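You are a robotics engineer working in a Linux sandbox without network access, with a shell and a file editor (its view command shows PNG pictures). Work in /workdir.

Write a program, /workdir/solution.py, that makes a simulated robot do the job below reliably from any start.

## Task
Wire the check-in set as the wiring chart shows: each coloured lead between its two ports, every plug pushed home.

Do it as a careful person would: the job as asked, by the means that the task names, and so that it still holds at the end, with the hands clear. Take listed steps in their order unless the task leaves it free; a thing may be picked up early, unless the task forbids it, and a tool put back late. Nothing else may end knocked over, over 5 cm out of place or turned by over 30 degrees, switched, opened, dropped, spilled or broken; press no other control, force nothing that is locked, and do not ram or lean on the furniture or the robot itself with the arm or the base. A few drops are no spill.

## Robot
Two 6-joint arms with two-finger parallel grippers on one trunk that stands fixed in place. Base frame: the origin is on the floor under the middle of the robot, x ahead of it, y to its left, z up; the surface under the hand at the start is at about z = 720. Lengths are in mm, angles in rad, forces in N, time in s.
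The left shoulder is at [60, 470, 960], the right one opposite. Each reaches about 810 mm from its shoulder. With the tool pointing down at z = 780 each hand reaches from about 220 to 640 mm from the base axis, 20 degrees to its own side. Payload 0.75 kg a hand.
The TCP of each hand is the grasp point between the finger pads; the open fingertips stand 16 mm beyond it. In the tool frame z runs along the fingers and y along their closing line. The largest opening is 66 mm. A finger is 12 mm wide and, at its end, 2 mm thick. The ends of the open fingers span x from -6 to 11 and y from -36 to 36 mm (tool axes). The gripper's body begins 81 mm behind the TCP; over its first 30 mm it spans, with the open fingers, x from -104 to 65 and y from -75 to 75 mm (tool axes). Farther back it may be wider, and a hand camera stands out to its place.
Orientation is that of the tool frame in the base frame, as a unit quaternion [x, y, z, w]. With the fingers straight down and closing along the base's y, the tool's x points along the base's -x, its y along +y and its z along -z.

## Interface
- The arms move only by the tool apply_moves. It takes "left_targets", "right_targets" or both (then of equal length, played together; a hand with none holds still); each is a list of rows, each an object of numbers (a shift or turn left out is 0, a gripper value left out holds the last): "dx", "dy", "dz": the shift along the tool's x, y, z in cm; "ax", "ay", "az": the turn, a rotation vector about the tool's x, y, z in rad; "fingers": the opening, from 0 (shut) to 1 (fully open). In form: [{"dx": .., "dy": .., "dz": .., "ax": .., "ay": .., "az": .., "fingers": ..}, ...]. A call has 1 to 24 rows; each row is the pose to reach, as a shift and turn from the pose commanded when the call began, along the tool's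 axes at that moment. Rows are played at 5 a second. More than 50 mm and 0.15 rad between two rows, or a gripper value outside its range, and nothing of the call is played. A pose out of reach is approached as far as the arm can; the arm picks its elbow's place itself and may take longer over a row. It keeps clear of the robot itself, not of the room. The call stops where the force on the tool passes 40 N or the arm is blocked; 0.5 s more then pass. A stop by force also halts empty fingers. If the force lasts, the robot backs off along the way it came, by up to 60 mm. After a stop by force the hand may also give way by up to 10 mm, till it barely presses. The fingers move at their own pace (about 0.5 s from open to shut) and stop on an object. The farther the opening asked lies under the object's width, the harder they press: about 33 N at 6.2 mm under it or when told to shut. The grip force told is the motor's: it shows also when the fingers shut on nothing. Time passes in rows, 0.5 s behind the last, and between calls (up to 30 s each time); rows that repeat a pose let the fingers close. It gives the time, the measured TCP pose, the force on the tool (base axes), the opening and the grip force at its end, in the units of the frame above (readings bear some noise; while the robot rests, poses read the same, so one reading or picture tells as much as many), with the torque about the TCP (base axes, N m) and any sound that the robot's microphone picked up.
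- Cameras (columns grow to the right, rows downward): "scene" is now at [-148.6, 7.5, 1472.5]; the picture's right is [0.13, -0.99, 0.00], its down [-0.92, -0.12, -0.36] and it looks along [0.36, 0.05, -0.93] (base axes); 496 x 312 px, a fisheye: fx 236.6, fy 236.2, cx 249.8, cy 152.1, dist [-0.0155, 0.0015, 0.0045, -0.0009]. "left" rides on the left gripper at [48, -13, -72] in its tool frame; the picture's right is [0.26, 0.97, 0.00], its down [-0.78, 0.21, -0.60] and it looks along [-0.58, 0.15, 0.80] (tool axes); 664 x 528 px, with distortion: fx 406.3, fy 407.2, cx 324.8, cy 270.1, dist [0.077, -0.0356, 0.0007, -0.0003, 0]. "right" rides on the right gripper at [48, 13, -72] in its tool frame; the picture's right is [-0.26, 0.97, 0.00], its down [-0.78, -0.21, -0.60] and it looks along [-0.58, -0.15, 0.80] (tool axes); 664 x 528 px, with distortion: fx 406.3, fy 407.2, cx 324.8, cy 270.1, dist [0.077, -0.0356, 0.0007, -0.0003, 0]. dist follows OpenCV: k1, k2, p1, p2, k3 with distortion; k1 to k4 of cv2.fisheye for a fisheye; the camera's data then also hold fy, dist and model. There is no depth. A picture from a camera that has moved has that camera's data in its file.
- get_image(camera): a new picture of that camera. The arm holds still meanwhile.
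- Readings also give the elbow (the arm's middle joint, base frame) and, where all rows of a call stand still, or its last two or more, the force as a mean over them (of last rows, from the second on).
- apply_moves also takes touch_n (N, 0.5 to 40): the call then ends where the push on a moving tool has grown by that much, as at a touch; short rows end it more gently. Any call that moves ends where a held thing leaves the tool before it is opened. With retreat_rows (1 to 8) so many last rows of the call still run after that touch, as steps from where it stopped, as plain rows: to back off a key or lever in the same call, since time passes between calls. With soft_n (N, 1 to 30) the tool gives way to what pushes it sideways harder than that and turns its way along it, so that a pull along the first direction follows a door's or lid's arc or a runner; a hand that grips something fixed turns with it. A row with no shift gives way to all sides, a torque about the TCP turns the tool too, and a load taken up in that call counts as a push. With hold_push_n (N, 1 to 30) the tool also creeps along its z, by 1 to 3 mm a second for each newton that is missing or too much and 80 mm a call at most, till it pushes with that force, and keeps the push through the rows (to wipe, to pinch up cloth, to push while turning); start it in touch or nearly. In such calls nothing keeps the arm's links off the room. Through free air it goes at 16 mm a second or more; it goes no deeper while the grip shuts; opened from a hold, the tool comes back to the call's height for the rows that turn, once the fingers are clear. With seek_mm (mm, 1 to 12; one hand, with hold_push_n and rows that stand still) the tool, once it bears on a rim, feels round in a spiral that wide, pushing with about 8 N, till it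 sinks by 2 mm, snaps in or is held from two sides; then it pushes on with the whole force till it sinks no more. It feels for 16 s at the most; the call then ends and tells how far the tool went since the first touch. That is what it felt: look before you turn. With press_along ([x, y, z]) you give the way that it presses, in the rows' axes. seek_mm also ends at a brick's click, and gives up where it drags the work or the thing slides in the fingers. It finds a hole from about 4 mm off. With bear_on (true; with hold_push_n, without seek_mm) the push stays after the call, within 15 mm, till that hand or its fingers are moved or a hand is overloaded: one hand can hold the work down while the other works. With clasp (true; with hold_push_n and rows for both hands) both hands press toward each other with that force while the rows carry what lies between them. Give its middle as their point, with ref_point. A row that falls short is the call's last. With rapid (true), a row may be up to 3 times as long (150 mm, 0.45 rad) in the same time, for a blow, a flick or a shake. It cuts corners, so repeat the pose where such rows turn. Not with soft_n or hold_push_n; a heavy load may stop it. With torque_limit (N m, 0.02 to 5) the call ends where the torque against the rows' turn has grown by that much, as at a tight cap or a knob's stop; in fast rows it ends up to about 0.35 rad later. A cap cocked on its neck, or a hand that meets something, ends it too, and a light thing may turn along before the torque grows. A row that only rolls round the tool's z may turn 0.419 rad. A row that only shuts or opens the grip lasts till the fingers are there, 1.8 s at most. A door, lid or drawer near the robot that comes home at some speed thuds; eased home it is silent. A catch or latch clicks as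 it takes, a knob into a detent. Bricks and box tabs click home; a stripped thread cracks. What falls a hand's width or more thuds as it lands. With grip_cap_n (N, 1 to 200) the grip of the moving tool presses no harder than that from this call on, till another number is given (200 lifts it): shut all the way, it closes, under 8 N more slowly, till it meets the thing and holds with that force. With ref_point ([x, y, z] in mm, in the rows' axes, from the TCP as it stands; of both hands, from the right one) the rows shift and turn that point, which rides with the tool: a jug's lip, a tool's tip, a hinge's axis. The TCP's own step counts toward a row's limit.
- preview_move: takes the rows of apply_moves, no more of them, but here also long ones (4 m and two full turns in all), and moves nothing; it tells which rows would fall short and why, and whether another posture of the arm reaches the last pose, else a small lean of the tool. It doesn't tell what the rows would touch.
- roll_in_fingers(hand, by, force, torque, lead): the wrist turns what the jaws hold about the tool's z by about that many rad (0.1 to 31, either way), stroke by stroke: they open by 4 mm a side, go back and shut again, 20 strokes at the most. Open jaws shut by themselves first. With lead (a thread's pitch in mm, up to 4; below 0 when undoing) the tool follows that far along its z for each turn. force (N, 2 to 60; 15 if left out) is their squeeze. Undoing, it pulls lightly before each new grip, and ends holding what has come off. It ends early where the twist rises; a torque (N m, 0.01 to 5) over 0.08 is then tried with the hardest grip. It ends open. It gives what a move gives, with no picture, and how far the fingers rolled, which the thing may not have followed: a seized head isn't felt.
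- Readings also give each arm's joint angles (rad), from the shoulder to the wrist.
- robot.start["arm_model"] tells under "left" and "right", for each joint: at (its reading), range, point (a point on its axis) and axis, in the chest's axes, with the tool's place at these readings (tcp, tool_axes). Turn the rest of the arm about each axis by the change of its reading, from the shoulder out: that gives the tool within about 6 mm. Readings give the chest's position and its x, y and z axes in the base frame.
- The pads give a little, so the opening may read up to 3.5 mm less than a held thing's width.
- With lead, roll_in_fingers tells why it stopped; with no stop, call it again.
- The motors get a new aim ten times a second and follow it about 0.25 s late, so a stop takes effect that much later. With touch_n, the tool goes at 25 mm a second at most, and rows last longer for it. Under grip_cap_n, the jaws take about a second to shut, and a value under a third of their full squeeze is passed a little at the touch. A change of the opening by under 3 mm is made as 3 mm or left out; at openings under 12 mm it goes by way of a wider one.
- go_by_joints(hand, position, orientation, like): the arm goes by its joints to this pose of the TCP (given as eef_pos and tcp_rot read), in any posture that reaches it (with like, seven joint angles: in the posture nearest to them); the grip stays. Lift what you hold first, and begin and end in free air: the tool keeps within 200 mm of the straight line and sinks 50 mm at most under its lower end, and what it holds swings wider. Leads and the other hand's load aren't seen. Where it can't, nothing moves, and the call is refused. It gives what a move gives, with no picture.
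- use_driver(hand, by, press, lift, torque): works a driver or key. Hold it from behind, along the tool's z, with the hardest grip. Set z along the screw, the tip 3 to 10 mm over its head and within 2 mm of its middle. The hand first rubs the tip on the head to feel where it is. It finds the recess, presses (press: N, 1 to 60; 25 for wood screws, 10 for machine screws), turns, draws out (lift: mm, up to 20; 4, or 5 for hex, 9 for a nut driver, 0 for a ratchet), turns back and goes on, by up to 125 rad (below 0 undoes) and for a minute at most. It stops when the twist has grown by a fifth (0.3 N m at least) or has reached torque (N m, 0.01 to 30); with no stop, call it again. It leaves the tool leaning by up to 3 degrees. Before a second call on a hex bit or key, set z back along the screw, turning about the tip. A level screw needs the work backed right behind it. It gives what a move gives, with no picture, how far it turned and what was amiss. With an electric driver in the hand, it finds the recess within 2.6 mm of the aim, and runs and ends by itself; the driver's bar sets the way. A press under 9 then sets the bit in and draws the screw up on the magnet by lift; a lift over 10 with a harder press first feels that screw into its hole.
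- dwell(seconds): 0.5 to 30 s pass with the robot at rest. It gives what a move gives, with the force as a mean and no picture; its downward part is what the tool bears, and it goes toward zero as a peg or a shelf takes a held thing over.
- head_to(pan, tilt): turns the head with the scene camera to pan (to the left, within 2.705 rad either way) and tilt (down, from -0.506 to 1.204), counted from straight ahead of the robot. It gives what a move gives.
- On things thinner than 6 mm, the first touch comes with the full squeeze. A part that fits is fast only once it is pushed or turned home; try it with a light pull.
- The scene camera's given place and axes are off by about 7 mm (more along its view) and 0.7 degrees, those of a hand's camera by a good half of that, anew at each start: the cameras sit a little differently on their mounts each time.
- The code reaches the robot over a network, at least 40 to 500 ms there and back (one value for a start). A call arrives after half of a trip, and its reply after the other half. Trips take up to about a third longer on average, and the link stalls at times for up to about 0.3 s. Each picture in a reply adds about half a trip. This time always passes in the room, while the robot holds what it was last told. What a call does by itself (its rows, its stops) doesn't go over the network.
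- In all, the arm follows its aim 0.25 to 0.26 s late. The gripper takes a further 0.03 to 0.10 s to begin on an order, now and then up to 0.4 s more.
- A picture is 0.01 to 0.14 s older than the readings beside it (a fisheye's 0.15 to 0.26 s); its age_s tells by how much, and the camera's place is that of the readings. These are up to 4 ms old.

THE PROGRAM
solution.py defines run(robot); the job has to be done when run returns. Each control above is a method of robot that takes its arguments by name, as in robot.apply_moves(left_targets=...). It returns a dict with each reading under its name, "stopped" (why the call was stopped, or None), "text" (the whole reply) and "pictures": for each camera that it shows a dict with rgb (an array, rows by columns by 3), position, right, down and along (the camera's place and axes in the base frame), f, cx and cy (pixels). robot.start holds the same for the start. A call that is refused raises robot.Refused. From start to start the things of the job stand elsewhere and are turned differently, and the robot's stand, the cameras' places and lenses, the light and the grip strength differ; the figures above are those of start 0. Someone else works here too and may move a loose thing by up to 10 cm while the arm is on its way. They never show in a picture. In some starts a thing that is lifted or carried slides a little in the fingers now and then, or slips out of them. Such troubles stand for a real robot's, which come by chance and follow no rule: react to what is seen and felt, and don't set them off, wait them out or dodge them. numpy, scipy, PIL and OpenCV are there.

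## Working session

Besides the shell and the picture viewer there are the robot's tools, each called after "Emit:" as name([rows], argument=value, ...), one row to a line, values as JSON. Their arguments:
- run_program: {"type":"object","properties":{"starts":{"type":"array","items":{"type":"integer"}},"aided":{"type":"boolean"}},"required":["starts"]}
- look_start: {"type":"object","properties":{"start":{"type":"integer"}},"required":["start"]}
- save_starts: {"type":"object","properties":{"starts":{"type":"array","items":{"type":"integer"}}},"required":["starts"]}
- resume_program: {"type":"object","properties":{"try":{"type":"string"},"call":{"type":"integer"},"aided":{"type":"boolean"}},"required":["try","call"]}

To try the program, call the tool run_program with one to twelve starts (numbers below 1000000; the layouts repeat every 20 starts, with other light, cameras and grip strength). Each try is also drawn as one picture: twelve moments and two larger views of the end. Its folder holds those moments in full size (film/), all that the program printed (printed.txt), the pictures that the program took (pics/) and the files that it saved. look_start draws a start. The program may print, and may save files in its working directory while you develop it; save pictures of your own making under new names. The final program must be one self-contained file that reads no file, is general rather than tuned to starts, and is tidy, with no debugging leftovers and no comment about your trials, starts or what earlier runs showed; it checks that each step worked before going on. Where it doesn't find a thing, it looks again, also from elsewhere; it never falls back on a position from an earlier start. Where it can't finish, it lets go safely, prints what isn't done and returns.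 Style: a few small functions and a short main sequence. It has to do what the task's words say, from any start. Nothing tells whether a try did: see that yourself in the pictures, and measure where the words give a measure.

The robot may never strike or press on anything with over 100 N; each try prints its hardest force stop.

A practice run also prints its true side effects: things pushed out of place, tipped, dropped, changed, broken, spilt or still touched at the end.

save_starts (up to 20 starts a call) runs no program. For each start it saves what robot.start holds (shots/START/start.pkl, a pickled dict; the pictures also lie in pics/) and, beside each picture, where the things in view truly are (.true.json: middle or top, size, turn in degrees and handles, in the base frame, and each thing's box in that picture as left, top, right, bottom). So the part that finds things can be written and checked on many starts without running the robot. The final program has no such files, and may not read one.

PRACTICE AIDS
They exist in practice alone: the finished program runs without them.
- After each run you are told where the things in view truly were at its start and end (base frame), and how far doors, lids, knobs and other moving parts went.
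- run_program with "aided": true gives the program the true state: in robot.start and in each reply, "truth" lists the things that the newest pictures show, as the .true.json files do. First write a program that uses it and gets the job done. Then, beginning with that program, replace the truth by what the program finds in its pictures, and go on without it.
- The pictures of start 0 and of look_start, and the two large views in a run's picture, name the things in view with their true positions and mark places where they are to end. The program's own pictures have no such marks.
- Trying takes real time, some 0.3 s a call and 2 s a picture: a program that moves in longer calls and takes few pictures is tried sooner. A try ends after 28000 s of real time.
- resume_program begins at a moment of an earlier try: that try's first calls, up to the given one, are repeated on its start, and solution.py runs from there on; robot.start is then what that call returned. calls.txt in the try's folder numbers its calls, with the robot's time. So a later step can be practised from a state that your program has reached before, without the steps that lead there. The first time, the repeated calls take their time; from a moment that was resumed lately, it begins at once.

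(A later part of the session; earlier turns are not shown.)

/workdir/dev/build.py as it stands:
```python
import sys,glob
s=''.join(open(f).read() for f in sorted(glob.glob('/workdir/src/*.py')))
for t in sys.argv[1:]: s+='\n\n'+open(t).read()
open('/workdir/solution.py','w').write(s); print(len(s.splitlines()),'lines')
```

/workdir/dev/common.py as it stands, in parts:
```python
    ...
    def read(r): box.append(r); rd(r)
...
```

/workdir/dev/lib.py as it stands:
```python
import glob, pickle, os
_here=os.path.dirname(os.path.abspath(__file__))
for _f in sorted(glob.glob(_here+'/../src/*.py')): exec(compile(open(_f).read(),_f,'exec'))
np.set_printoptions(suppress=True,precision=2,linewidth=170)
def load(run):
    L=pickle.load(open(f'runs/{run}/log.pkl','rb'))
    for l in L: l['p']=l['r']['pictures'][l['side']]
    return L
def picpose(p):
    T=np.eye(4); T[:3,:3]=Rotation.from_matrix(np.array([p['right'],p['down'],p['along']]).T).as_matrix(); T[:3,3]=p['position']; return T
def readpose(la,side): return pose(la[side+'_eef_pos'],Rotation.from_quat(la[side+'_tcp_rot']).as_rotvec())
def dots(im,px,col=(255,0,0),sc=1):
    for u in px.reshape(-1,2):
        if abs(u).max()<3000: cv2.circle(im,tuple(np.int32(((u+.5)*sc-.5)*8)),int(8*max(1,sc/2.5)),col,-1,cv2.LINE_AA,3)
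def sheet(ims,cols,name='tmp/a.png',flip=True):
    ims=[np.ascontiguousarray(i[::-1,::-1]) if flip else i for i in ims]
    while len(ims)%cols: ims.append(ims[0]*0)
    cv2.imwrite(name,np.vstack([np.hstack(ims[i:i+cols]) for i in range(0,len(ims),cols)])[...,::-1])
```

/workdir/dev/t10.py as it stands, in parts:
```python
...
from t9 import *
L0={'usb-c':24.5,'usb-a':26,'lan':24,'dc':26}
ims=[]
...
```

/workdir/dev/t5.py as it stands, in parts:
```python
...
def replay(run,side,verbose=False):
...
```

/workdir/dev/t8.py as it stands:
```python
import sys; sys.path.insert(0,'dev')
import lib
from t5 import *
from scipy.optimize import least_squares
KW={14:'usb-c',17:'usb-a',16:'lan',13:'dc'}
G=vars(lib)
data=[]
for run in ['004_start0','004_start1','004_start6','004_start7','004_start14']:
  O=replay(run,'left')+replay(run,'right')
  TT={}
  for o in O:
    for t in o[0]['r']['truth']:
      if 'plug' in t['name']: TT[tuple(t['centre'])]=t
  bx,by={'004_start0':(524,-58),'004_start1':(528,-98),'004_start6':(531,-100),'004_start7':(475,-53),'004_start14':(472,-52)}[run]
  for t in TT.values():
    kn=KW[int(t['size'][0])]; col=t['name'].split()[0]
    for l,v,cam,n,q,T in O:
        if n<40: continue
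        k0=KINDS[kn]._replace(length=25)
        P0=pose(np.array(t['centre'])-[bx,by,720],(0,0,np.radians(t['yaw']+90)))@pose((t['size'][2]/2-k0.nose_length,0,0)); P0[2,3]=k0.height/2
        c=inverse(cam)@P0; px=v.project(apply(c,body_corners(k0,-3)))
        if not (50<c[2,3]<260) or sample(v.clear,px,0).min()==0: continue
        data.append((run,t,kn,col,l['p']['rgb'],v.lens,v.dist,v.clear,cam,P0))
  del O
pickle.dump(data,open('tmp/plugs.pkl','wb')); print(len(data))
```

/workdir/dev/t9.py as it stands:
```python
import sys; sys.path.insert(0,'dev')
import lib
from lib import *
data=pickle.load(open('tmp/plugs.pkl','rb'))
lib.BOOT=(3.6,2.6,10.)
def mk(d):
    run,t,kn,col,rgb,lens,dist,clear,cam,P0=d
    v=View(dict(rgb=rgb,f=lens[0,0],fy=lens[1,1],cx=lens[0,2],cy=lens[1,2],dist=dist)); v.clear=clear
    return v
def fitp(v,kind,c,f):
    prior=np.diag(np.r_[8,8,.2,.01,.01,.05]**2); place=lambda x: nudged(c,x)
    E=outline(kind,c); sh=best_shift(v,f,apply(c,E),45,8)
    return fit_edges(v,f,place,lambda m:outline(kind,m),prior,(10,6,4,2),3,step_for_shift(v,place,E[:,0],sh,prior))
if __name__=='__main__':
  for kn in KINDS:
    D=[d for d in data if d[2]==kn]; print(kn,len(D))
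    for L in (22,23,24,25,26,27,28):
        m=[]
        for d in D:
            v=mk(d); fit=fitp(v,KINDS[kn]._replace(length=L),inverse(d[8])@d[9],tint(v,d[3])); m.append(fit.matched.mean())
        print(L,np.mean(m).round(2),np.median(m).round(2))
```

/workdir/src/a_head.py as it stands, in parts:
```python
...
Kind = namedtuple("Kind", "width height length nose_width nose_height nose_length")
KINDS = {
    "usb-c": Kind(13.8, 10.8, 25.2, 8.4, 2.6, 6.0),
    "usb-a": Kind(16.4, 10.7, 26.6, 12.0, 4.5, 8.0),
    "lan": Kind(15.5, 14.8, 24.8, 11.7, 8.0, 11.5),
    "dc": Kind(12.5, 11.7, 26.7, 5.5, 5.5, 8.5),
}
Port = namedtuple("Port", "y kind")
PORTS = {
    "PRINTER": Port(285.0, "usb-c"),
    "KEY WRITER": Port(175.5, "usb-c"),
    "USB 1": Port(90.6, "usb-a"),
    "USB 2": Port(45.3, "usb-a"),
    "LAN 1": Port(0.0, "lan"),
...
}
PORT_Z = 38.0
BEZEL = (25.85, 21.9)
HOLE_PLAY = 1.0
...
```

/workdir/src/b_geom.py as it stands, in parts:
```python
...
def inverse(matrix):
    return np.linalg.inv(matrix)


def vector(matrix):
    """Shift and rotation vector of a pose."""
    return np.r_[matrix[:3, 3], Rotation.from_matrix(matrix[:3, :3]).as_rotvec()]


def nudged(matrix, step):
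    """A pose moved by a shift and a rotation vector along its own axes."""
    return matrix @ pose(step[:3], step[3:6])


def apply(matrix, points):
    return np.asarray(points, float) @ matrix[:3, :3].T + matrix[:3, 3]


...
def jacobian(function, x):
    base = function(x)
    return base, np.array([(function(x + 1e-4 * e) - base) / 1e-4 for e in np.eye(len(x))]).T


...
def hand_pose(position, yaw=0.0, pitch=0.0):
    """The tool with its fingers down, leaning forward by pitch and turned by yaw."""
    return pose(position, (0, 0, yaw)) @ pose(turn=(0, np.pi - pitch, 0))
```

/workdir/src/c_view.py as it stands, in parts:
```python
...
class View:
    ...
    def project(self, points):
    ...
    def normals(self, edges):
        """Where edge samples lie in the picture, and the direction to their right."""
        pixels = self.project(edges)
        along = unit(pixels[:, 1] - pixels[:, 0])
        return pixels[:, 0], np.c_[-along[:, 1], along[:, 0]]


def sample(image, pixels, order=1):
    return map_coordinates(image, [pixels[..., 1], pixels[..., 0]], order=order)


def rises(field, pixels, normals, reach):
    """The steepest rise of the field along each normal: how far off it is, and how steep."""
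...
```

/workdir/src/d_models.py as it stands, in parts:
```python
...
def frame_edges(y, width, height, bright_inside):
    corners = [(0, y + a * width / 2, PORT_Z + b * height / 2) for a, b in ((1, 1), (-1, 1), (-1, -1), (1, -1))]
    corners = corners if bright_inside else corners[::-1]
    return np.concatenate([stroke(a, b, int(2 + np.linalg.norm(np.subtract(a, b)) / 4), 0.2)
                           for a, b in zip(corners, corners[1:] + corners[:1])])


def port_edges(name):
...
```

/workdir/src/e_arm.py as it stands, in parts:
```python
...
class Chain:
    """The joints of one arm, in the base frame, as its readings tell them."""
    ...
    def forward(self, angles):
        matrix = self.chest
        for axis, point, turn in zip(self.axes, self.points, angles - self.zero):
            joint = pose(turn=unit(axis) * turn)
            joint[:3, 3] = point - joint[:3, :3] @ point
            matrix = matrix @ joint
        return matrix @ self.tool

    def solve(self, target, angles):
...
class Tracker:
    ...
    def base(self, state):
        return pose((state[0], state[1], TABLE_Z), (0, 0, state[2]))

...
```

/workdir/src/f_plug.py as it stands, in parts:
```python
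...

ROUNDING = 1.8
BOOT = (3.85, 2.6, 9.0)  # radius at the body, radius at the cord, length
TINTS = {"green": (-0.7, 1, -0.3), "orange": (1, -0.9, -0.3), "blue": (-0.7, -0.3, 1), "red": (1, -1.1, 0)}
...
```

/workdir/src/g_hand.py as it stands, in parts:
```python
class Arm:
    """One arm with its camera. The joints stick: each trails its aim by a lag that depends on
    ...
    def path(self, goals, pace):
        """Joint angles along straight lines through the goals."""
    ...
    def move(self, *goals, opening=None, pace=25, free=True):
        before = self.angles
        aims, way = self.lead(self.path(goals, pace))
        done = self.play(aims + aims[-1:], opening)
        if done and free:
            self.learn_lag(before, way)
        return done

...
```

```bash
cd /workdir && python3 - <<'EOF'
s=open('src/a_head.py').read()
for a,b in (('285.0','289.0'),('175.5','178.0'),('Port(90.6','Port(92.0'),('Port(45.3','Port(46.0'),('-45.3','-46.0'),('-90.6','-92.0'),('-187.5','-190.0'),('-300.0','-304.0'),('PORT_Z = 38.0','PORT_Z = 40.5'),('(25.85, 21.9)','(26.2, 22.2)')): s=s.replace(a,b)
s=s.replace('Kind(13.8, 10.8, 25.2,','Kind(14.0, 11.0, 26.0,').replace('Kind(16.4, 10.7, 26.6,','Kind(16.8, 11.0, 27.4,').replace('Kind(15.5, 14.8, 24.8,','Kind(16.0, 15.0, 25.5,').replace('Kind(12.5, 11.7, 26.7,','Kind(12.9, 12.0, 27.5,')
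open('src/a_head.py','w').write(s)
s=open('dev/t8.py').read()
s=s.replace("{'004_start0':(524,-58),'004_start1':(528,-98),'004_start6':(531,-100),'004_start7':(475,-53),'004_start14':(472,-52)}","{'004_start0':(531,-50),'004_start1':(531,-100),'004_start6':(531,-100),'004_start7':(481,-50),'004_start14':(481,-50)}").replace("._replace(length=25)","")
open('dev/t8.py','w').write(s)
s=open('dev/t10.py').read()
s=s.replace("L0={'usb-c':24.5,'usb-a':26,'lan':24,'dc':26}","L0={k:v.length for k,v in KINDS.items()}")
open('dev/t10.py','w').write(s)
EOF
python3 dev/t8.py; python3 dev/t11.py | tail -5; python3 dev/t10.py
cat > dev/ba2.py <<'EOF'
# bundle adjustment of the port model: per port y,z,x offsets, bezel and hole sizes; free camera per view
import sys; sys.path.insert(0,'dev')
import lib
from t5 import *
names=list(PORTS); kinds=list(KINDS)
def model(p):
    E=[]
    for i,n in enumerate(names):
        e=port_edges(n).copy(); c=np.array([0,PORTS[n].y,PORT_Z]); k=KINDS[PORTS[n].kind]; j=kinds.index(PORTS[n].kind)
        nb=0 if n=='KEY WRITER' else len(frame_edges(0,*BEZEL,True)); nh=len(e)-nb
        e[:nh]=c+(e[:nh]-c)*[1,1+p[29+2*j]/(k.nose_width+1),1+p[30+2*j]/(k.nose_height+1)]
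        e[nh:]=c+(e[nh:]-c)*[1,1+p[27]/BEZEL[0],1+p[28]/BEZEL[1]]
        E.append(e+p[3*i:3*i+3])
    return np.concatenate(E)
N=37; p=np.zeros(N); E0=model(p); dE=np.array([model(e)[:,0]-E0[:,0] for e in np.eye(N)])
pri=np.r_[np.tile([1,1,1.],9),np.ones(10)]; 
for n in ('USB 1','USB 2','LAN 1','LAN 2','DC IN'): i=names.index(n); pri[3*i:3*i+3]=.01
H=np.diag(1/pri**2); g=np.zeros(N); nv=0
for run in ['004_start0','004_start1','004_start6','004_start7','004_start14']:
  for side in ('left','right'):
    for l,v,cam,n,q,T in replay(run,side):
        if n<70: continue
        f=v.rgb.min(2); near=apply(inverse(cam),E0); px,nr=v.normals(near); off,st=rises(f,px,nr,2.5); found=px+off[:,None]*nr
        ok=(sample(v.clear,px,0)>0)&(st>6)&(near[:,0,2]<300)&(near[:,0,2]>40)
        def mis(x):
            return ((v.project(apply(inverse(nudged(cam,x[N:N+6])),E0[:,0]+np.tensordot(x[:N],dE,1)))-found)*nr).sum(1)-x[N+6]
        r,J=jacobian(mis,np.zeros(N+7)); w=ok/(1+(r/.7)**2)/.5**2; A=(J.T*w)@J; b=J.T@(w*r)
        Ai=np.linalg.inv(A[N:,N:]+np.diag(1/np.r_[3,3,3,.02,.02,.02,.3]**2))
        H+=A[:N,:N]-A[:N,N:]@Ai@A[N:,:N]; g+=b[:N]-A[:N,N:]@Ai@b[N:]; nv+=1
p=-np.linalg.solve(H,g); sd=np.sqrt(np.diag(np.linalg.inv(H)))
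for i,n in enumerate(names): print(n,p[3*i:3*i+3],sd[3*i:3*i+3])
print(nv,'bezel',p[27:29],'holes',dict(zip(kinds,p[29:].reshape(4,2).round(2).tolist())))
EOF
python3 dev/ba2.py
```

```text
004_start0 scale 1.0143 0.1 (531.2353445012733-50.162734535450454j) z -2.009055853394209
004_start1 scale 1.0159 -0.05 (531.5832435639579-100.2525306195823j) z -2.0497621533719825
004_start6 scale 1.0257 -0.0 (532.0945422518812-101.7335791653125j) z -2.139664692038738
004_start7 scale 1.0119 -0.0 (481.6276047727098-49.67161581991661j) z -1.9590636918714144
004_start14 scale 1.0147 -0.0 (481.271156210672-50.097067793888094j) z -2.069695974266283
usb-c 17 [13.54 10.71 25.04  2.02  3.87  2.65 -0.01] [0.19 0.27 0.23 0.25 0.15 0.11 0.17]
  front-truth 8.72873458418843 2.553567209991018 -2.0866731200388813 3.2290838422498735
usb-a 26 [16.18 10.43 26.55  1.45  3.82  2.64  0.07] [0.13 0.2  0.16 0.21 0.13 0.09 0.15]
  front-truth 11.981329061971564 3.5002253237001706 0.2354297147052895 4.447917830125547
lan 11 [15.66 14.91 25.12  1.8   4.05  2.8  -0.34] [0.24 0.39 0.29 0.3  0.2  0.16 0.28]
  front-truth 6.547106347651713 1.0562250541212055 -1.442842168035276 2.182305185710906
dc 25 [12.39 11.76 26.92  1.78  3.83  2.62 -0.03] [0.23 0.3  0.25 0.24 0.14 0.12 0.24]
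  front-truth 12.70528550260768 2.4169520267152103 0.4494023479574949 5.081272850844792Traceback (most recent call last):
  File "/workdir/dev/t8.py", line 9, in <module>
    O=replay(run,'left')+replay(run,'right')
      ~~~~~~^^^^^^^^^^^^
  File "/workdir/dev/t5.py", line 21, in replay
    if not ok: n=ok=tr.acquire(v,q)
                    ~~~~~~~~~~^^^^^
  File "/workdir/dev/../src/e_arm.py", line 116, in acquire
    step = prior @ rate.T @ np.linalg.solve(rate @ prior @ rate.T + np.eye(8), rate @ step - miss)
                            ~~~~~~~~~~~~~~~^^^^^^^^^^^^^^^^^^^^^^^^^^^^^^^^^^^^^^^^^^^^^^^^^^^^^^^
    r = gufunc(a, b, signature=signature)
    raise LinAlgError("Singular matrix")
numpy.linalg.LinAlgError: Singular matrix
Traceback (most recent call last):
  File "/workdir/dev/ba2.py", line 21, in <module>
    for l,v,cam,n,q,T in replay(run,side):
                         ~~~~~~^^^^^^^^^^
  File "/workdir/dev/t5.py", line 21, in replay
    if not ok: n=ok=tr.acquire(v,q)
                    ~~~~~~~~~~^^^^^
  File "/workdir/dev/../src/e_arm.py", line 116, in acquire
    step = prior @ rate.T @ np.linalg.solve(rate @ prior @ rate.T + np.eye(8), rate @ step - miss)
                            ~~~~~~~~~~~~~~~^^^^^^^^^^^^^^^^^^^^^^^^^^^^^^^^^^^^^^^^^^^^^^^^^^^^^^^
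numpy.linalg.LinAlgError: Singular matrix
```

```bash
cd /workdir && python3 - <<'EOF'
s=open('src/e_arm.py').read()
s=s.replace("""                    step = prior @ rate.T @ np.linalg.solve(rate @ prior @ rate.T + np.eye(8), rate @ step - miss)
""","""                    step = prior @ rate.T @ np.linalg.solve(rate @ prior @ rate.T + np.eye(8), rate @ step - miss)
                    step /= max(1, (step @ np.linalg.solve(prior, step)) ** 0.5 / 6)
""")
open('src/e_arm.py','w').write(s)
EOF
python3 dev/t8.py; python3 dev/t11.py | tail -5; python3 dev/t10.py; python3 dev/ba2.py
```

```text
127
004_start0 scale 1.0004 0.05 (531.1468869320198-50.13854281290608j) z -0.24507174290656839
004_start1 scale 1.001 -0.11 (531.3327010287211-100.39241905204217j) z -0.45500017864264897
004_start6 scale 0.9991 0.04 (530.8695758959119-100.62498387375815j) z -0.7065008438292506
004_start7 scale 0.9971 0.06 (481.0655759737879-49.80530280467214j) z -0.2916290445614034
004_start14 scale 1.0009 -0.0 (480.90543812237087-49.92836204238545j) z -0.38229617174376607
usb-c 28 [13.8  11.03 25.8   2.12  3.88  2.73  0.  ] [0.12 0.2  0.16 0.2  0.11 0.07 0.12]
  front-truth 14.842726104653025 0.4071463837082608 0.16937159685395642 0.5062302430617504
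usb-a 27 [16.82 10.92 27.56  1.71  3.92  2.85 -0.14] [0.11 0.18 0.13 0.18 0.12 0.08 0.12]
  front-truth 14.523387779964793 0.38351052294782717 -0.019605006366646194 0.461007071199375
lan 35 [15.8  15.09 25.56  1.87  4.07  2.82 -0.16] [0.12 0.19 0.15 0.17 0.13 0.08 0.12]
  front-truth 11.731951178591629 0.3930422978972794 0.14763521909347332 0.45309508442466756
dc 29 [12.97 12.21 27.78  1.9   4.03  2.85 -0.34] [0.19 0.27 0.22 0.23 0.13 0.1  0.19]
  front-truth 14.472372049216375 0.2746590292902587 0.2729998967156675 0.4391786195435067
PRINTER [ 0.07 -0.19 -0.06] [0.67 0.53 0.53]
KEY WRITER [-0.24  0.24  0.02] [0.35 0.18 0.2 ]
USB 1 [0. 0. 0.] [0.01 0.01 0.01]
USB 2 [-0.   -0.01 -0.  ] [0.01 0.01 0.01]
LAN 1 [-0.  0. -0.] [0.01 0.01 0.01]
LAN 2 [-0.    0.01  0.  ] [0.01 0.01 0.01]
DC IN [ 0. -0.  0.] [0.01 0.01 0.01]
DOOR LOCKS [-0.06 -0.06 -0.05] [0.16 0.1  0.13]
POWER [-0.15  0.02  0.09] [0.61 0.31 0.45]
75 bezel [0.2  0.19] holes {'usb-c': [0.14, -0.28], 'usb-a': [0.03, -0.04], 'lan': [0.08, -0.18], 'dc': [-0.2, -0.28]}
```

```bash
cd /workdir && python3 - <<'EOF'
s=open('src/a_head.py').read()
s=s.replace('PORT_Z = 40.5','PORT_Z = 41.0').replace('(26.2, 22.2)','(26.3, 22.3)').replace('Kind(16.8, 11.0, 27.4,','Kind(16.9, 11.0, 27.8,').replace('Kind(16.0, 15.0, 25.5, 11.7, 8.0, 11.5','Kind(15.9, 15.0, 25.8, 11.7, 8.0, 12.0').replace('Kind(12.9, 12.0, 27.5, 5.5, 5.5, 8.5','Kind(12.9, 12.0, 27.8, 5.5, 5.5, 8.0')
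open('src/a_head.py','w').write(s)
s=open('src/f_plug.py').read()
s=s.replace('BOOT = (3.85, 2.6, 9.0)','BOOT = (3.95, 2.75, 9.0)').replace('ROUNDING = 1.8','ROUNDING = 1.9')
open('src/f_plug.py','w').write(s)
EOF
cat > dev/e3.py <<'EOF'
def run(robot):
    R=Arm(robot,'right'); B=inverse(R.tracker.base(R.tracker.state)); R.move(B@hand_pose((350,-380,1000)))
    arm=Arm(robot,'left'); arm.move(B@hand_pose((400,40,830),0,.5)); arm.move(B@hand_pose((430,40,810),0,.5))
    for row,n in (({'az':.003},16),({'az':.013},10),({'ay':.003},20),({'ay':.013},12),({'dx':-.03},24),({'dx':-.13},14)):
        print(row); out=[]
        for k in range(n):
            T0=arm.chain.forward(arm.angles); q0=arm.angles
            r=robot.apply_moves(left_targets=[row,row]); arm.read(r)
            out.append(np.r_[(arm.angles-q0)*1e3,vector(inverse(T0)@arm.chain.forward(arm.angles))*[1,1,1,1e3,1e3,1e3]])
        for o in out: print(' '.join(f'{x:5.1f}' for x in o))
EOF
python3 dev/build.py dev/common.py dev/e3.py
```

```text
655 lines
```

Emit:
run_program(starts=[0], aided=true)

```text
start 0: the program ran to its end; ended at 102 s after 99 calls; force stops 0; side effects: none; picture: runs/008_start0/film.png
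truly, at the start (base frame, mm): green lead middle [372.0, 82.0, 723.0]; green plug middle [468.0, 168.0, 725.0], turned -78.0 degrees; green plug middle [494.0, 39.0, 725.0], turned -79.0 degrees; orange lead middle [368.0, 39.0, 724.0]; orange plug middle [481.0, 92.0, 725.0], turned -94.0 degrees; orange plug middle [474.0, -39.0, 725.0], turned -97.0 degrees; blue lead middle [345.0, -146.0, 723.0]; blue plug middle [454.0, -73.0, 727.0], turned -85.0 degrees; blue plug middle [462.0, -205.0, 727.0], turned -88.0 degrees; red lead middle [339.0, -161.0, 724.0]; red plug middle [479.0, -156.0, 726.0], turned -113.0 degrees; red plug middle [398.0, -264.0, 726.0], turned -111.0 degrees; short rail middle [375.0, 397.0, 728.0], turned 0.0 degrees
truly, at the end (base frame, mm): green lead middle [372.0, 82.0, 723.0]; green plug middle [468.0, 168.0, 725.0], turned -78.0 degrees; green plug middle [494.0, 39.0, 725.0], turned -79.0 degrees; orange lead middle [368.0, 39.0, 724.0]; orange plug middle [481.0, 92.0, 725.0], turned -94.0 degrees; blue lead middle [345.0, -146.0, 723.0]; blue plug middle [454.0, -73.0, 727.0], turned -85.0 degrees; blue plug middle [462.0, -205.0, 727.0], turned -88.0 degrees; red lead middle [339.0, -161.0, 724.0]; red plug middle [479.0, -156.0, 726.0], turned -113.0 degrees; red plug middle [398.0, -264.0, 726.0], turned -111.0 degrees; wiring chart middle [778.0, -108.0, 853.0], turned -93.0 degrees; short rail middle [375.0, 397.0, 728.0], turned 0.0 degrees; short rail middle [375.0, 443.0, 728.0], turned 0.0 degrees
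0  -0.1   0.1   0.0  -0.5   0.4  -0.3
 -0.0  -0.0  -0.3  -0.0  -0.2   0.0  -0.1  -0.1  -0.1   0.4  -0.4  -0.1
 -2.2   1.6  -3.1   1.9   1.1  -3.0  -0.9   0.4   0.4   0.5   1.2  -0.5
 -0.3   0.2  -0.3  -0.1  -0.3   0.0  -0.2   0.0   0.1   0.2  -0.3  -0.2
  0.1   3.0  -5.7  -0.0   3.4   0.0  -0.5  -0.4   0.1  -0.8   0.1  -0.6
 -0.3   0.6  -1.1   0.0   0.6  -0.0  -0.2   0.0   0.1  -0.2   0.0  -0.4
 -0.0   0.2  -0.3  -0.0  -0.4   0.0  -0.1  -0.1   0.0   0.3  -0.3  -0.1
 -0.3  -0.0  -0.3  -0.1  -0.2  -2.0  -0.2   0.0  -0.0   0.2  -0.4   1.7
 -0.4   3.3  -6.4   2.5   3.7  -0.0  -0.4  -0.5   0.2   0.4   1.9  -2.4
  0.0  -0.2   0.3   0.0   0.4  -2.0   0.1   0.1  -0.0  -0.3   0.3   2.1
 -0.1   0.9  -2.1  -0.0   1.5   0.0  -0.2  -0.1  -0.0  -0.4   0.1  -0.4
 -2.1  -0.2  -1.2  -0.2   0.8  -3.0  -1.1   0.8  -0.1  -0.3  -0.5   0.8
 -0.2   0.3  -0.5  -0.1  -0.5   0.0  -0.2  -0.1   0.1   0.4  -0.5  -0.2
 -0.1   0.2  -0.3  -0.1   0.1   0.0  -0.1   0.0   0.0  -0.0  -0.1  -0.1
 -0.1   0.3  -0.5   0.0   0.3  -0.0  -0.1   0.0   0.0  -0.1   0.0  -0.2
 -0.2   3.1  -6.5  -0.1   3.1   0.0  -0.8  -0.5  -0.0  -0.2  -0.5  -1.0
 -0.3  -0.1  -0.0   0.9   1.1  -2.0   0.1   0.2  -0.0  -0.3   1.2   1.3
 -0.1   0.3  -0.5  -0.1   0.3   0.0  -0.1   0.0   0.0  -0.2  -0.1  -0.1
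 -0.3   0.2  -0.8   0.5  -0.0  -0.0  -0.2  -0.1  -0.0   0.6  -0.1  -0.7
 -1.2   0.8  -2.5  -0.4   1.3  -2.0  -0.8   0.3  -0.1  -0.5  -0.5   0.6
 -0.3  -0.1  -0.1   0.5  -0.1  -0.0  -0.1   0.0  -0.1   0.5   0.1  -0.6
{'dx': -0.13}
 -0.8   2.3  -8.2   1.8   5.6  -3.0  -1.1  -0.4  -0.7   0.4   0.6  -0.1
 -1.8   6.0 -11.9   0.0   4.5  -4.0  -1.9  -0.4   0.4  -0.1  -1.1   0.8
 -1.7   2.7  -4.7   1.8   0.7  -1.0  -0.9  -0.1   0.5   1.3   0.4  -2.0
 -0.7   1.8  -6.2  -0.2   4.7  -4.0  -1.0  -0.0  -0.5  -1.0  -0.3   2.4
 -2.8   3.6  -8.3   2.3   4.4  -3.0  -1.6   0.4   0.2   0.2   1.3  -2.0
 -0.2   2.9  -7.0  -0.0   3.6  -4.0  -0.9  -0.4  -0.2  -0.2  -0.6   2.8
 -1.4   4.4  -9.0   1.2   3.2  -2.0  -1.4  -0.4   0.3   0.8  -0.3  -1.0
 -2.2   3.7  -8.9  -0.3   6.3  -3.0  -1.6   0.6  -0.0  -2.2   0.3  -0.2
 -0.8   0.8  -3.5   1.8   2.2  -2.0  -0.6  -0.1  -0.4   0.9   0.8  -0.2
 -2.0   3.6  -8.7   0.6   3.9  -3.0  -1.7   0.1  -0.0   0.2  -0.5  -0.5
 -2.6   5.2 -10.2   1.5   3.3  -4.0  -1.8   0.0   0.5   0.9  -0.2  -0.4
 -0.4   3.3  -7.0  -0.1   3.9  -2.0  -0.8  -0.3  -0.0  -0.7  -0.2   0.8
 -2.5   5.1 -12.4   1.5   6.5  -5.0  -2.0   0.1  -0.1   0.1   0.2   0.2
 -0.0   3.1  -7.4  -0.1   4.1  -2.0  -0.8  -0.5  -0.2  -0.3  -0.4   1.0
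```

```bash
cd /workdir && cat runs/008_start0/printed.txt
```

```text
{'az': 0.003}
  0.1   0.5  -0.8  -0.2  -0.1   0.0  -0.1  -0.2   0.0   0.3  -0.3   0.0
 -0.1   0.0  -0.3  -0.1  -0.2   0.0  -0.1  -0.1  -0.0   0.4  -0.3  -0.1
  0.3   0.5  -1.2   5.2   2.3 -10.0   0.8  -0.1  -0.1  -0.7   4.0   6.5
 -0.3   0.0  -0.3  -0.1  -0.2   0.0  -0.2   0.0   0.0   0.2  -0.3  -0.3
 -0.4   0.4  -0.7  -2.9  -1.2   0.0  -0.7  -0.1   0.2   0.6  -2.5   1.4
  0.0   0.0   0.0   0.0   0.0   0.0   0.0   0.0   0.0   0.0   0.0  -0.0
  0.0   0.0   0.0   0.0   0.0   0.0   0.0   0.0   0.0   0.0   0.0  -0.0
 -0.2   0.3  -0.2  -0.1  -0.2  -2.0  -0.0   0.0   0.1   0.1  -0.0   1.9
  0.6   0.3  -0.4  -3.9  -7.5  -3.0  -0.7  -1.6  -0.1   6.9  -4.8   6.1
 -0.2  -0.1   0.5   2.0   6.1 -12.0   0.6   1.3   0.1  -5.9   3.2  10.7
 -0.4  -0.3   0.1   1.9   0.2  -2.0   0.1   0.1  -0.0   0.1   1.4   0.3
 -0.2   0.3  -0.2  -0.1  -0.2   0.0  -0.0   0.0   0.1   0.1  -0.0  -0.1
  0.2   0.2  -0.0   3.1  -0.1  -9.0   0.6  -0.2   0.0   0.7   2.3   7.3
  0.1   0.6  -0.8  -3.1  -3.8  -0.0  -0.6  -0.8   0.1   3.2  -3.4   2.0
 -0.1   0.1   0.1   0.0   0.1   0.0   0.1   0.1   0.1  -0.3   0.2   0.0
  0.4   0.3   0.2  -1.9  -0.0  -0.0   0.0  -0.0   0.1  -0.5  -1.1   1.8
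{'az': 0.013}
 -0.1   0.2  -0.6  -3.1   1.5 -10.0  -0.6   0.3  -0.0  -1.8  -2.1  11.7
 -0.0  -0.4   0.7   5.1   1.7 -20.0   0.9   0.3  -0.0  -0.7   4.3  16.7
  0.3   0.3  -0.1  -3.9   1.8 -10.0  -0.3   0.4   0.1  -2.6  -2.2  12.9
 -0.4   0.5  -0.4   4.9  -5.4 -14.0   0.3  -1.1   0.3   6.0   1.9  10.5
  0.1  -0.2   0.1  -3.0   3.2 -11.0  -0.2   0.7  -0.1  -3.6  -1.1  13.0
  0.1  -0.1   0.6  -1.9   0.5 -15.0  -0.1   0.3   0.0  -1.3  -0.9  16.5
 -0.3   0.2  -0.4  -0.1  -7.3  -7.0  -0.7  -1.3   0.1   6.8  -2.8   6.7
 -0.0   0.0   0.6   4.1   4.4 -23.0   1.1   0.8   0.1  -3.4   4.9  20.5
  0.4   0.6  -0.9  -4.1   1.4 -10.0  -0.4   0.2   0.0  -2.1  -2.5  12.9
 -0.3  -0.1   0.6   4.0   0.5 -18.0   0.7   0.1   0.1   0.3   3.3  15.3
{'ay': 0.003}
  0.0   0.2  -0.2   1.0  -0.2   0.0   0.1  -0.1   0.0   0.5   0.6  -0.6
  0.7  -0.5  -0.2   4.1   8.0  -5.0   1.2   0.8  -0.4  -5.2   5.5   2.7
 -0.1   0.2  -0.4  -0.1  -0.3   0.0  -0.1  -0.1   0.0   0.3  -0.3  -0.1
  0.0   0.3  -0.8   0.0   0.0  -0.0  -0.2  -0.2  -0.0   0.4  -0.3  -0.2
 -0.5  -0.1  -0.6   1.8  -0.3   0.0  -0.2  -0.1  -0.0   1.0   0.7  -1.9
 -0.5   0.3  -9.6  19.6  13.7 -16.0   0.5  -0.6  -1.7  -0.5  13.1  -0.8
 -0.1  -0.1  -0.1  -0.1  -0.0   0.0  -0.1   0.0  -0.0   0.1  -0.2  -0.2
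 -0.1   0.4  -0.7   0.1   0.1  -0.0  -0.1  -0.1   0.0   0.1  -0.1  -0.2
 -0.0   0.4  -0.7  -0.2   0.1   0.0  -0.1  -0.1   0.0   0.0  -0.2  -0.0
 -0.3   3.2 -10.5  17.0  10.0 -19.0   0.6  -1.2  -0.6   1.2  11.3   5.0
 -0.3   0.2  -0.3  -0.1  -0.3   0.0  -0.2   0.0   0.1   0.2  -0.3  -0.2
 -0.2   0.1  -0.2  -0.1  -0.1   0.0  -0.1   0.0   0.0   0.1  -0.1  -0.1
 -0.1   0.3  -0.6   0.3  -0.0  -0.0  -0.1  -0.1   0.0   0.3  -0.0  -0.4
 -5.2   1.3  -6.4  19.6   7.2 -19.0  -0.0   0.9   0.3   1.3  13.9   0.0
 -0.2   0.1  -0.5  -0.1  -0.4   0.0  -0.2  -0.1  -0.0   0.4  -0.5  -0.2
  0.0   0.6  -1.2   0.1   0.8  -0.0  -0.1  -0.1   0.0  -0.3   0.0  -0.3
 -0.0   0.5  -1.0  -0.1   1.1   0.0  -0.1   0.0   0.0  -0.7   0.1  -0.1
 -0.3   0.6  -1.3   6.9   1.6  -7.0   0.8  -0.3   0.1   1.4   5.0   2.1
  0.2  -0.4   0.1   5.0   3.2  -5.0   0.9   0.1  -0.2  -0.8   4.8   1.9
 -0.2   0.7  -1.3   0.0   1.0  -0.0  -0.2   0.0   0.1  -0.6   0.1  -0.4
{'ay': 0.013}
 -2.8   3.5 -11.8  21.3  12.2 -14.0   0.5  -0.5  -0.3   1.3  15.3  -4.6
 -4.5   1.5  -7.8  19.0   8.2 -21.0  -0.1   0.3  -0.1   2.6  13.3   3.1
 -3.2   4.5 -13.6  16.0  16.1 -11.0  -0.2   0.4  -0.2  -2.9  13.3  -4.7
 -3.1   4.8 -13.2  15.2  11.8 -17.0  -0.5  -0.3  -0.0   0.5  11.2   2.4
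 -4.1   3.3  -8.1  15.7   9.3 -16.0   0.2   0.6   0.5   0.4  12.8   1.5
 -1.2   4.9 -13.6  17.8  13.7 -16.0   0.7  -1.2  -0.5   1.7  13.9   2.0
 -2.9   5.2 -13.9  13.3  16.9  -8.0  -0.1   0.3  -0.1  -3.2  12.8  -4.8
 -4.6   5.2 -12.0  16.1  11.3 -18.0  -0.3   0.2   0.6   1.2  13.2   2.9
 -3.1   4.2 -11.6  14.2  13.8 -16.0   0.1   0.2  -0.1  -0.5  12.9   3.4
 -2.9   6.0 -15.6  13.5  17.1  -7.0  -0.2  -0.1  -0.3  -1.6  13.0  -5.5
 -3.7   5.8 -11.8  14.1  11.8 -15.0   0.1   0.1   0.6   0.7  12.9   2.7
 -3.9   4.5 -12.7  13.6  14.1 -16.0  -0.4   0.3  -0.3   0.4  12.5   3.4
{'dx': -0.03}
  0.0   2.6  -6.2   0.7   3.9  -0.0  -0.6  -0.5  -0.2  -0.3   0.4  -1.2
 -0.1  -0.1  -0.1  -0.1  -0.1  -2.0  -0.1   0.0  -0.1   0.1  -0.2   1.8
 -0.1   0.5  -0.8  -0.2  -0.1   0.0  -0.2  -0.1   0.1   0.2  -0.4  -0.1
 -0.2   0.4  -0.7   0.1   0.9  -0.0  -0.1   0.1   0.0  -0.5   0.4  -0.3
 -0.0  -0.0  -0.3  -0.0  -0.2   0.0  -0.1  -0.1  -0.1   0.4  -0.4  -0.1
 -2.2   1.6  -3.1   1.9   1.1  -3.0  -0.9   0.4   0.4   0.5   1.2  -0.5
 -0.3   0.2  -0.3  -0.1  -0.3   0.0  -0.2   0.0   0.1   0.2  -0.3  -0.2
  0.1   3.0  -5.7  -0.0   3.4   0.0  -0.5  -0.4   0.1  -0.8   0.1  -0.6
 -0.3   0.6  -1.1   0.0   0.6  -0.0  -0.2   0.0   0.1  -0.2   0.0  -0.4
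 -0.0   0.2  -0.3  -0.0  -0.4   0.0  -0.1  -0.1   0.0   0.3  -0.3  -0.1
 -0.3  -0.0  -0.3  -0.1  -0.2  -2.0  -0.2   0.0  -0.0   0.2  -0.4   1.7
 -0.4   3.3  -6.4   2.5   3.7  -0.0  -0.4  -0.5   0.2   0.4   1.9  -2.4
  0.0  -0.2   0.3   0.0   0.4  -2.0   0.1   0.1  -0.0  -0.3   0.3   2.1
 -0.1   0.9  -2.1  -0.0   1.5   0.0  -0.2  -0.1  -0.0  -0.4   0.1  -0.4
 -2.1  -0.2  -1.2  -0.2   0.8  -3.0  -1.1   0.8  -0.1  -0.3  -0.5   0.8
 -0.2   0.3  -0.5  -0.1  -0.5   0.0  -0.2  -0.1   0.1   0.4  -0.5  -0.2
 -0.1   0.2  -0.3  -0.1   0.1   0.0  -0.1   0.0   0.0  -0.0  -0.1  -0.1
 -0.1   0.3  -0.5   0.0   0.3  -0.0  -0.1   0.0   0.0  -0.1   0.0  -0.2
 -0.2   3.1  -6.5  -0.1   3.1   0.0  -0.8  -0.5  -0.0  -0.2  -0.5  -1.0
 -0.3  -0.1  -0.0   0.9   1.1  -2.0   0.1   0.2  -0.0  -0.3   1.2   1.3
 -0.1   0.3  -0.5  -0.1   0.3   0.0  -0.1   0.0   0.0  -0.2  -0.1  -0.1
 -0.3   0.2  -0.8   0.5  -0.0  -0.0  -0.2  -0.1  -0.0   0.6  -0.1  -0.7
 -1.2   0.8  -2.5  -0.4   1.3  -2.0  -0.8   0.3  -0.1  -0.5  -0.5   0.6
 -0.3  -0.1  -0.1   0.5  -0.1  -0.0  -0.1   0.0  -0.1   0.5   0.1  -0.6
{'dx': -0.13}
 -0.8   2.3  -8.2   1.8   5.6  -3.0  -1.1  -0.4  -0.7   0.4   0.6  -0.1
 -1.8   6.0 -11.9   0.0   4.5  -4.0  -1.9  -0.4   0.4  -0.1  -1.1   0.8
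 -1.7   2.7  -4.7   1.8   0.7  -1.0  -0.9  -0.1   0.5   1.3   0.4  -2.0
 -0.7   1.8  -6.2  -0.2   4.7  -4.0  -1.0  -0.0  -0.5  -1.0  -0.3   2.4
 -2.8   3.6  -8.3   2.3   4.4  -3.0  -1.6   0.4   0.2   0.2   1.3  -2.0
 -0.2   2.9  -7.0  -0.0   3.6  -4.0  -0.9  -0.4  -0.2  -0.2  -0.6   2.8
 -1.4   4.4  -9.0   1.2   3.2  -2.0  -1.4  -0.4   0.3   0.8  -0.3  -1.0
 -2.2   3.7  -8.9  -0.3   6.3  -3.0  -1.6   0.6  -0.0  -2.2   0.3  -0.2
 -0.8   0.8  -3.5   1.8   2.2  -2.0  -0.6  -0.1  -0.4   0.9   0.8  -0.2
 -2.0   3.6  -8.7   0.6   3.9  -3.0  -1.7   0.1  -0.0   0.2  -0.5  -0.5
 -2.6   5.2 -10.2   1.5   3.3  -4.0  -1.8   0.0   0.5   0.9  -0.2  -0.4
 -0.4   3.3  -7.0  -0.1   3.9  -2.0  -0.8  -0.3  -0.0  -0.7  -0.2   0.8
 -2.5   5.1 -12.4   1.5   6.5  -5.0  -2.0   0.1  -0.1   0.1   0.2   0.2
 -0.0   3.1  -7.4  -0.1   4.1  -2.0  -0.8  -0.5  -0.2  -0.3  -0.4   1.0
```

```bash
cd /workdir && python3 - <<'EOF'
import sys; sys.path.insert(0,'dev')
from lib import *
L=pickle.load(open('runs/006_start0/log.pkl','rb')); st=pickle.load(open('shots/0/start.pkl','rb')); ch=Chain(st,'left')
for i in range(10,18):
    l=L[i]; q=l['angles']
    J=jacobian(lambda a:(ch.forward(a)@l['held'])[:3,3]/1000,q)[1]
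    d=(l['aim']-q)-(L[11]['aim']-L[11]['angles']); dF=-(l['force']-L[11]['force'])
    print(i,'dlag',d*1e3,'dF',dF,'tau',J.T@dF,'cart',J@d*1e3)
print(J,q)
EOF
```

```text
10 dlag [ 1.03  2.53 -7.05  3.42  4.3  -3.47] dF [-0.5  0.3 -0.1] tau [0.1  0.17 0.18 0.06 0.1  0.  ] cart [-0.45 -1.05  0.35]
11 dlag [0. 0. 0. 0. 0. 0.] dF [-0. -0. -0.] tau [0. 0. 0. 0. 0. 0.] cart [0. 0. 0.]
12 dlag [-2.3   2.39 -3.71 -0.44 -0.95 -0.6 ] dF [ 0.6 -0.4 -0.3] tau [-0.11  0.06 -0.08 -0.03 -0.11 -0.  ] cart [ 1.55  0.43 -0.15]
13 dlag [-4.42  3.91 -6.03 -1.66 -3.32 -0.26] dF [ 1.4 -0.8 -1.4] tau [-0.31  0.63  0.11 -0.02 -0.19 -0.01] cart [ 3.11  0.74 -0.08]
14 dlag [ -6.74   3.35  -3.45  -4.24 -11.8   -2.  ] dF [ 4.7 -4.2 -2.9] tau [-0.36  0.7  -0.61 -0.12 -1.04 -0.05] cart [4.89 0.76 0.02]
15 dlag [ -9.23  -3.38   8.73  -8.43 -23.35   0.17] dF [ 7.3 -5.9 -4.6] tau [-0.84  1.25 -0.74 -0.22 -1.49 -0.07] cart [6.49 1.52 1.02]
16 dlag [-11.96   0.54  -1.13  -7.24 -23.76  -2.25] dF [10.1 -7.1 -5.6] tau [-1.64  1.39 -1.04 -0.44 -1.9  -0.08] cart [8.75 1.1  1.88]
17 dlag [-15.31  -4.17   5.18  -9.94 -34.67  -0.91] dF [ 13.1 -10.1  -7.1] tau [-1.72  1.55 -1.54 -0.51 -2.66 -0.12] cart [11.27  1.36  3.47]
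[[-0.48 -0.11 -0.15 -0.15 -0.08  0.  ]
 [-0.46  0.16  0.21 -0.08  0.2   0.01]
 [ 0.   -0.66 -0.36 -0.09 -0.05  0.  ]] [ 0.95  1.17  0.64 -0.46  1.07  1.12]
```

```bash
cd /workdir && python3 - <<'EOF'
import sys; sys.path.insert(0,'dev')
from lib import *
st=pickle.load(open('shots/0/start.pkl','rb'))
for side,ys in (('left',(240,130,42,-4,-8,-54)),('right',(42,-4,-8,-54,-96,-146,-240,-404))):
    ch=Chain(st,side); print(side,ch.limits.T)
    for y in ys:
      for p in (20,28,35,42):
        T=hand_pose((0,0,0),0,np.radians(p)); T[:3,3]=np.array([531-19,y,761+13])
        q=ch.zero
        for f in np.linspace(0,1,8): q=ch.solve(nudged(ch.tool if 0 else ch.forward(ch.zero),vector(inverse(ch.forward(ch.zero))@T)*f),q)
        J=jacobian(lambda a:apply(ch.forward(a),[-12,0,20])/1000,q)[1]; C=J@np.diag(1/np.array([100,100,100,50,70,30.]))@J.T*1000
        fr=np.linalg.solve(J[:,:3].T,np.array([.6,1.5,1.1])*np.sign(np.linalg.solve(J[:,:3],[1,0,0])))
        print(y,p,q,'miss',np.linalg.norm(ch.forward(q)[:3,3]-T[:3,3]).round(1),'mm/N',C[0],'fric',fr)
EOF
```

```text
left [[-3.05 -1.82  0.03 -3.05 -1.83 -3.05]
 [ 3.05  1.22  3.11  3.05  2.2   3.05]]
240 20 [ 0.54  0.64  1.68 -0.34  0.55  0.81] miss 0.0 mm/N [ 2.43 -0.04  2.09] fric [ 6.59 -1.95 -5.44]
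240 28 [ 0.57  0.62  1.78 -0.68  0.41  1.16] miss 0.0 mm/N [ 2.17 -0.04  2.  ] fric [ 6.64 -1.97 -5.41]
240 35 [ 0.6   0.61  1.86 -1.15  0.36  1.64] miss 0.0 mm/N [2.   0.15 1.91] fric [ 6.71 -1.99 -5.39]
240 42 [ 0.63  0.62  1.92 -1.64  0.4   2.13] miss 0.0 mm/N [1.99 0.31 1.93] fric [ 6.79 -2.03 -5.38]
130 20 [ 0.73  0.81  1.32 -0.33  0.77  0.94] miss 0.0 mm/N [2.58 0.62 1.93] fric [ 6.9  -3.71 -5.25]
130 28 [ 0.76  0.78  1.43 -0.57  0.64  1.17] miss 0.0 mm/N [2.37 0.6  1.86] fric [ 6.87 -3.68 -5.19]
130 35 [ 0.79  0.77  1.51 -0.85  0.57  1.45] miss 0.0 mm/N [2.2  0.68 1.77] fric [ 6.91 -3.7  -5.16]
130 42 [ 0.82  0.77  1.58 -1.17  0.56  1.77] miss 0.0 mm/N [2.1 0.8 1.7] fric [ 6.99 -3.75 -5.15]
42 20 [ 0.84  1.05  0.84 -0.3   1.03  0.97] miss 0.0 mm/N [3.   1.36 1.78] fric [ 8.22 -6.21 -5.58]
42 28 [ 0.87  1.    1.   -0.48  0.88  1.13] miss 0.0 mm/N [2.83 1.29 1.76] fric [ 7.84 -5.84 -5.36]
42 35 [ 0.9   0.97  1.1  -0.68  0.79  1.32] miss 0.0 mm/N [2.67 1.3  1.69] fric [ 7.73 -5.72 -5.27]
42 42 [ 0.93  0.96  1.18 -0.91  0.74  1.55] miss 0.0 mm/N [2.54 1.35 1.6 ] fric [ 7.74 -5.72 -5.23]
-4 20 [ 0.89  1.35  0.24 -0.27  1.34  0.92] miss 3.9 mm/N [3.26 1.88 1.6 ] fric [ 14.19 -13.04  -8.07]
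-4 28 [ 0.92  1.19  0.59 -0.44  1.09  1.08] miss 0.0 mm/N [3.17 1.75 1.67] fric [10.16 -8.94 -6.23]
-4 35 [ 0.95  1.13  0.76 -0.61  0.96  1.23] miss 0.0 mm/N [3.02 1.69 1.63] fric [ 9.32 -8.07 -5.82]
-4 42 [ 0.98  1.11  0.87 -0.8   0.88  1.42] miss 0.0 mm/N [2.88 1.7  1.55] fric [ 9.06 -7.8  -5.66]
-8 20 [ 0.89  1.49 -0.05 -0.27  1.48  0.89] miss 11.2 mm/N [3.2  1.96 1.49] fric [ 24.09 -23.21 -12.46]
-8 28 [ 0.93  1.22  0.53 -0.43  1.11  1.07] miss 0.0 mm/N [3.2  1.8  1.66] fric [10.71 -9.58 -6.45]
-8 35 [ 0.96  1.15  0.72 -0.6   0.98  1.22] miss 0.0 mm/N [3.05 1.73 1.62] fric [ 9.6  -8.44 -5.93]
-8 42 [ 0.98  1.12  0.83 -0.79  0.9   1.4 ] miss 0.0 mm/N [2.92 1.73 1.54] fric [ 9.27 -8.09 -5.74]
-54 20 [ 0.94  1.39  0.16 -0.26  1.39  0.95] miss 43.4 mm/N [3.43 1.89 1.49] fric [ 15.12 -15.5   -8.87]
-54 28 [ 0.97  1.53 -0.08 -0.38  1.41  0.97] miss 33.9 mm/N [3.34 2.05 1.44] fric [ 30.22 -32.24 -15.34]
-54 35 [ 1.    1.34  0.34 -0.53  1.16  1.13] miss 18.7 mm/N [3.34 2.01 1.52] fric [ 13.94 -14.15  -7.85]
-54 42 [ 1.02  1.54 -0.02 -0.63  1.25  1.11] miss 11.3 mm/N [3.24 2.19 1.39] fric [ 39.31 -42.18 -18.2 ]
right [[-3.05 -1.82  0.03 -3.05 -1.83 -3.05]
 [ 3.05  1.22  3.11  3.05  2.2   3.05]]
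42 20 [ 0.93  1.32  0.31 -0.27  1.31  0.96] miss 34.8 mm/N [ 3.4  -1.83  1.55] fric [12.37 12.13 -7.54]
42 28 [ 0.96  1.47  0.04 -0.39  1.35  0.98] miss 20.8 mm/N [ 3.33 -2.04  1.49] fric [ 21.72  22.26 -11.36]
42 35 [ 0.99  1.41  0.19 -0.53  1.22  1.09] miss 7.8 mm/N [ 3.3  -2.08  1.51] fric [18.22 18.44 -9.53]
42 42 [ 1.01  1.36  0.35 -0.69  1.1   1.23] miss 0.0 mm/N [ 3.21 -2.09  1.47] fric [15.61 15.59 -8.24]
-4 20 [ 0.88  1.29  0.37 -0.28  1.27  0.93] miss 0.0 mm/N [ 3.23 -1.81  1.65] fric [12.11 10.73 -7.15]
-4 28 [ 0.92  1.15  0.68 -0.45  1.04  1.09] miss 0.0 mm/N [ 3.1  -1.66  1.69] fric [ 9.44  8.05 -5.94]
-4 35 [ 0.94  1.1   0.83 -0.62  0.92  1.25] miss 0.0 mm/N [ 2.96 -1.62  1.64] fric [ 8.89  7.49 -5.66]
-4 42 [ 0.97  1.08  0.93 -0.82  0.85  1.44] miss 0.0 mm/N [ 2.82 -1.63  1.56] fric [ 8.73  7.32 -5.54]
-8 20 [ 0.88  1.24  0.46 -0.28  1.23  0.94] miss 0.0 mm/N [ 3.21 -1.75  1.67] fric [10.95  9.49 -6.66]
-8 28 [ 0.91  1.13  0.73 -0.45  1.02  1.1 ] miss 0.0 mm/N [ 3.07 -1.62  1.7 ] fric [ 9.16  7.7  -5.83]
-8 35 [ 0.94  1.08  0.86 -0.63  0.91  1.26] miss 0.0 mm/N [ 2.92 -1.58  1.65] fric [ 8.71  7.24 -5.59]
-8 42 [ 0.97  1.06  0.96 -0.83  0.84  1.45] miss 0.0 mm/N [ 2.79 -1.6   1.56] fric [ 8.58  7.1  -5.49]
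-54 20 [ 0.83  1.01  0.93 -0.31  0.99  0.97] miss 0.0 mm/N [ 2.93 -1.25  1.81] fric [ 7.88  5.7  -5.47]
-54 28 [ 0.86  0.96  1.07 -0.5   0.84  1.14] miss 0.0 mm/N [ 2.75 -1.19  1.77] fric [ 7.61  5.44 -5.29]
-54 35 [ 0.89  0.94  1.16 -0.7   0.76  1.34] miss 0.0 mm/N [ 2.59 -1.2   1.7 ] fric [ 7.54  5.36 -5.22]
-54 42 [ 0.92  0.93  1.24 -0.94  0.72  1.58] miss 0.0 mm/N [ 2.46 -1.27  1.61] fric [ 7.57  5.38 -5.19]
-96 20 [ 0.77  0.89  1.17 -0.32  0.85  0.96] miss 0.0 mm/N [ 2.71 -0.89  1.88] fric [ 7.18  4.44 -5.28]
-96 28 [ 0.81  0.85  1.29 -0.54  0.72  1.16] miss 0.0 mm/N [ 2.51 -0.85  1.83] fric [ 7.09  4.35 -5.19]
-96 35 [ 0.84  0.84  1.37 -0.78  0.65  1.4 ] miss 0.0 mm/N [ 2.35 -0.9   1.74] fric [ 7.1   4.34 -5.15]
-96 42 [ 0.87  0.84  1.44 -1.06  0.62  1.68] miss 0.0 mm/N [ 2.24 -1.    1.65] fric [ 7.17  4.39 -5.13]
-146 20 [ 0.7   0.78  1.38 -0.34  0.73  0.92] miss 0.0 mm/N [ 2.53 -0.51  1.95] fric [ 6.82  3.43 -5.26]
-146 28 [ 0.74  0.75  1.49 -0.59  0.6   1.17] miss 0.0 mm/N [ 2.31 -0.5   1.88] fric [ 6.81  3.41 -5.21]
-146 35 [ 0.77  0.74  1.57 -0.89  0.54  1.48] miss 0.0 mm/N [ 2.14 -0.59  1.79] fric [ 6.86  3.43 -5.18]
-146 42 [ 0.79  0.75  1.63 -1.22  0.53  1.82] miss 0.0 mm/N [ 2.05 -0.72  1.72] fric [ 6.94  3.48 -5.17]
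-240 20 [ 0.54  0.64  1.68 -0.34  0.55  0.81] miss 0.0 mm/N [2.43 0.03 2.09] fric [ 6.59  1.95 -5.44]
-240 28 [ 0.57  0.62  1.78 -0.68  0.41  1.16] miss 0.0 mm/N [2.17 0.04 2.01] fric [ 6.64  1.97 -5.41]
-240 35 [ 0.6   0.61  1.86 -1.15  0.36  1.64] miss 0.0 mm/N [ 2.   -0.16  1.91] fric [ 6.71  1.99 -5.39]
-240 42 [ 0.63  0.62  1.92 -1.64  0.4   2.13] miss 0.0 mm/N [ 1.99 -0.31  1.93] fric [ 6.79  2.03 -5.38]
-404 20 [ 0.17  0.51  1.94 -0.17  0.35  0.32] miss 0.0 mm/N [2.8  0.23 2.35] fric [ 6.39 -0.38 -5.8 ]
-404 28 [ 0.18  0.49  2.05 -0.6   0.15  0.76] miss 0.0 mm/N [2.53 0.39 2.3 ] fric [ 6.44 -0.37 -5.76]
-404 35 [ 0.19  0.49  2.13 -2.17  0.13  2.33] miss 0.0 mm/N [ 2.42 -0.15  2.28] fric [ 6.49 -0.36 -5.73]
-404 42 [ 0.2   0.5   2.2  -2.68  0.31  2.86] miss 0.0 mm/N [2.47 0.01 2.4 ] fric [ 6.53 -0.36 -5.69]
```

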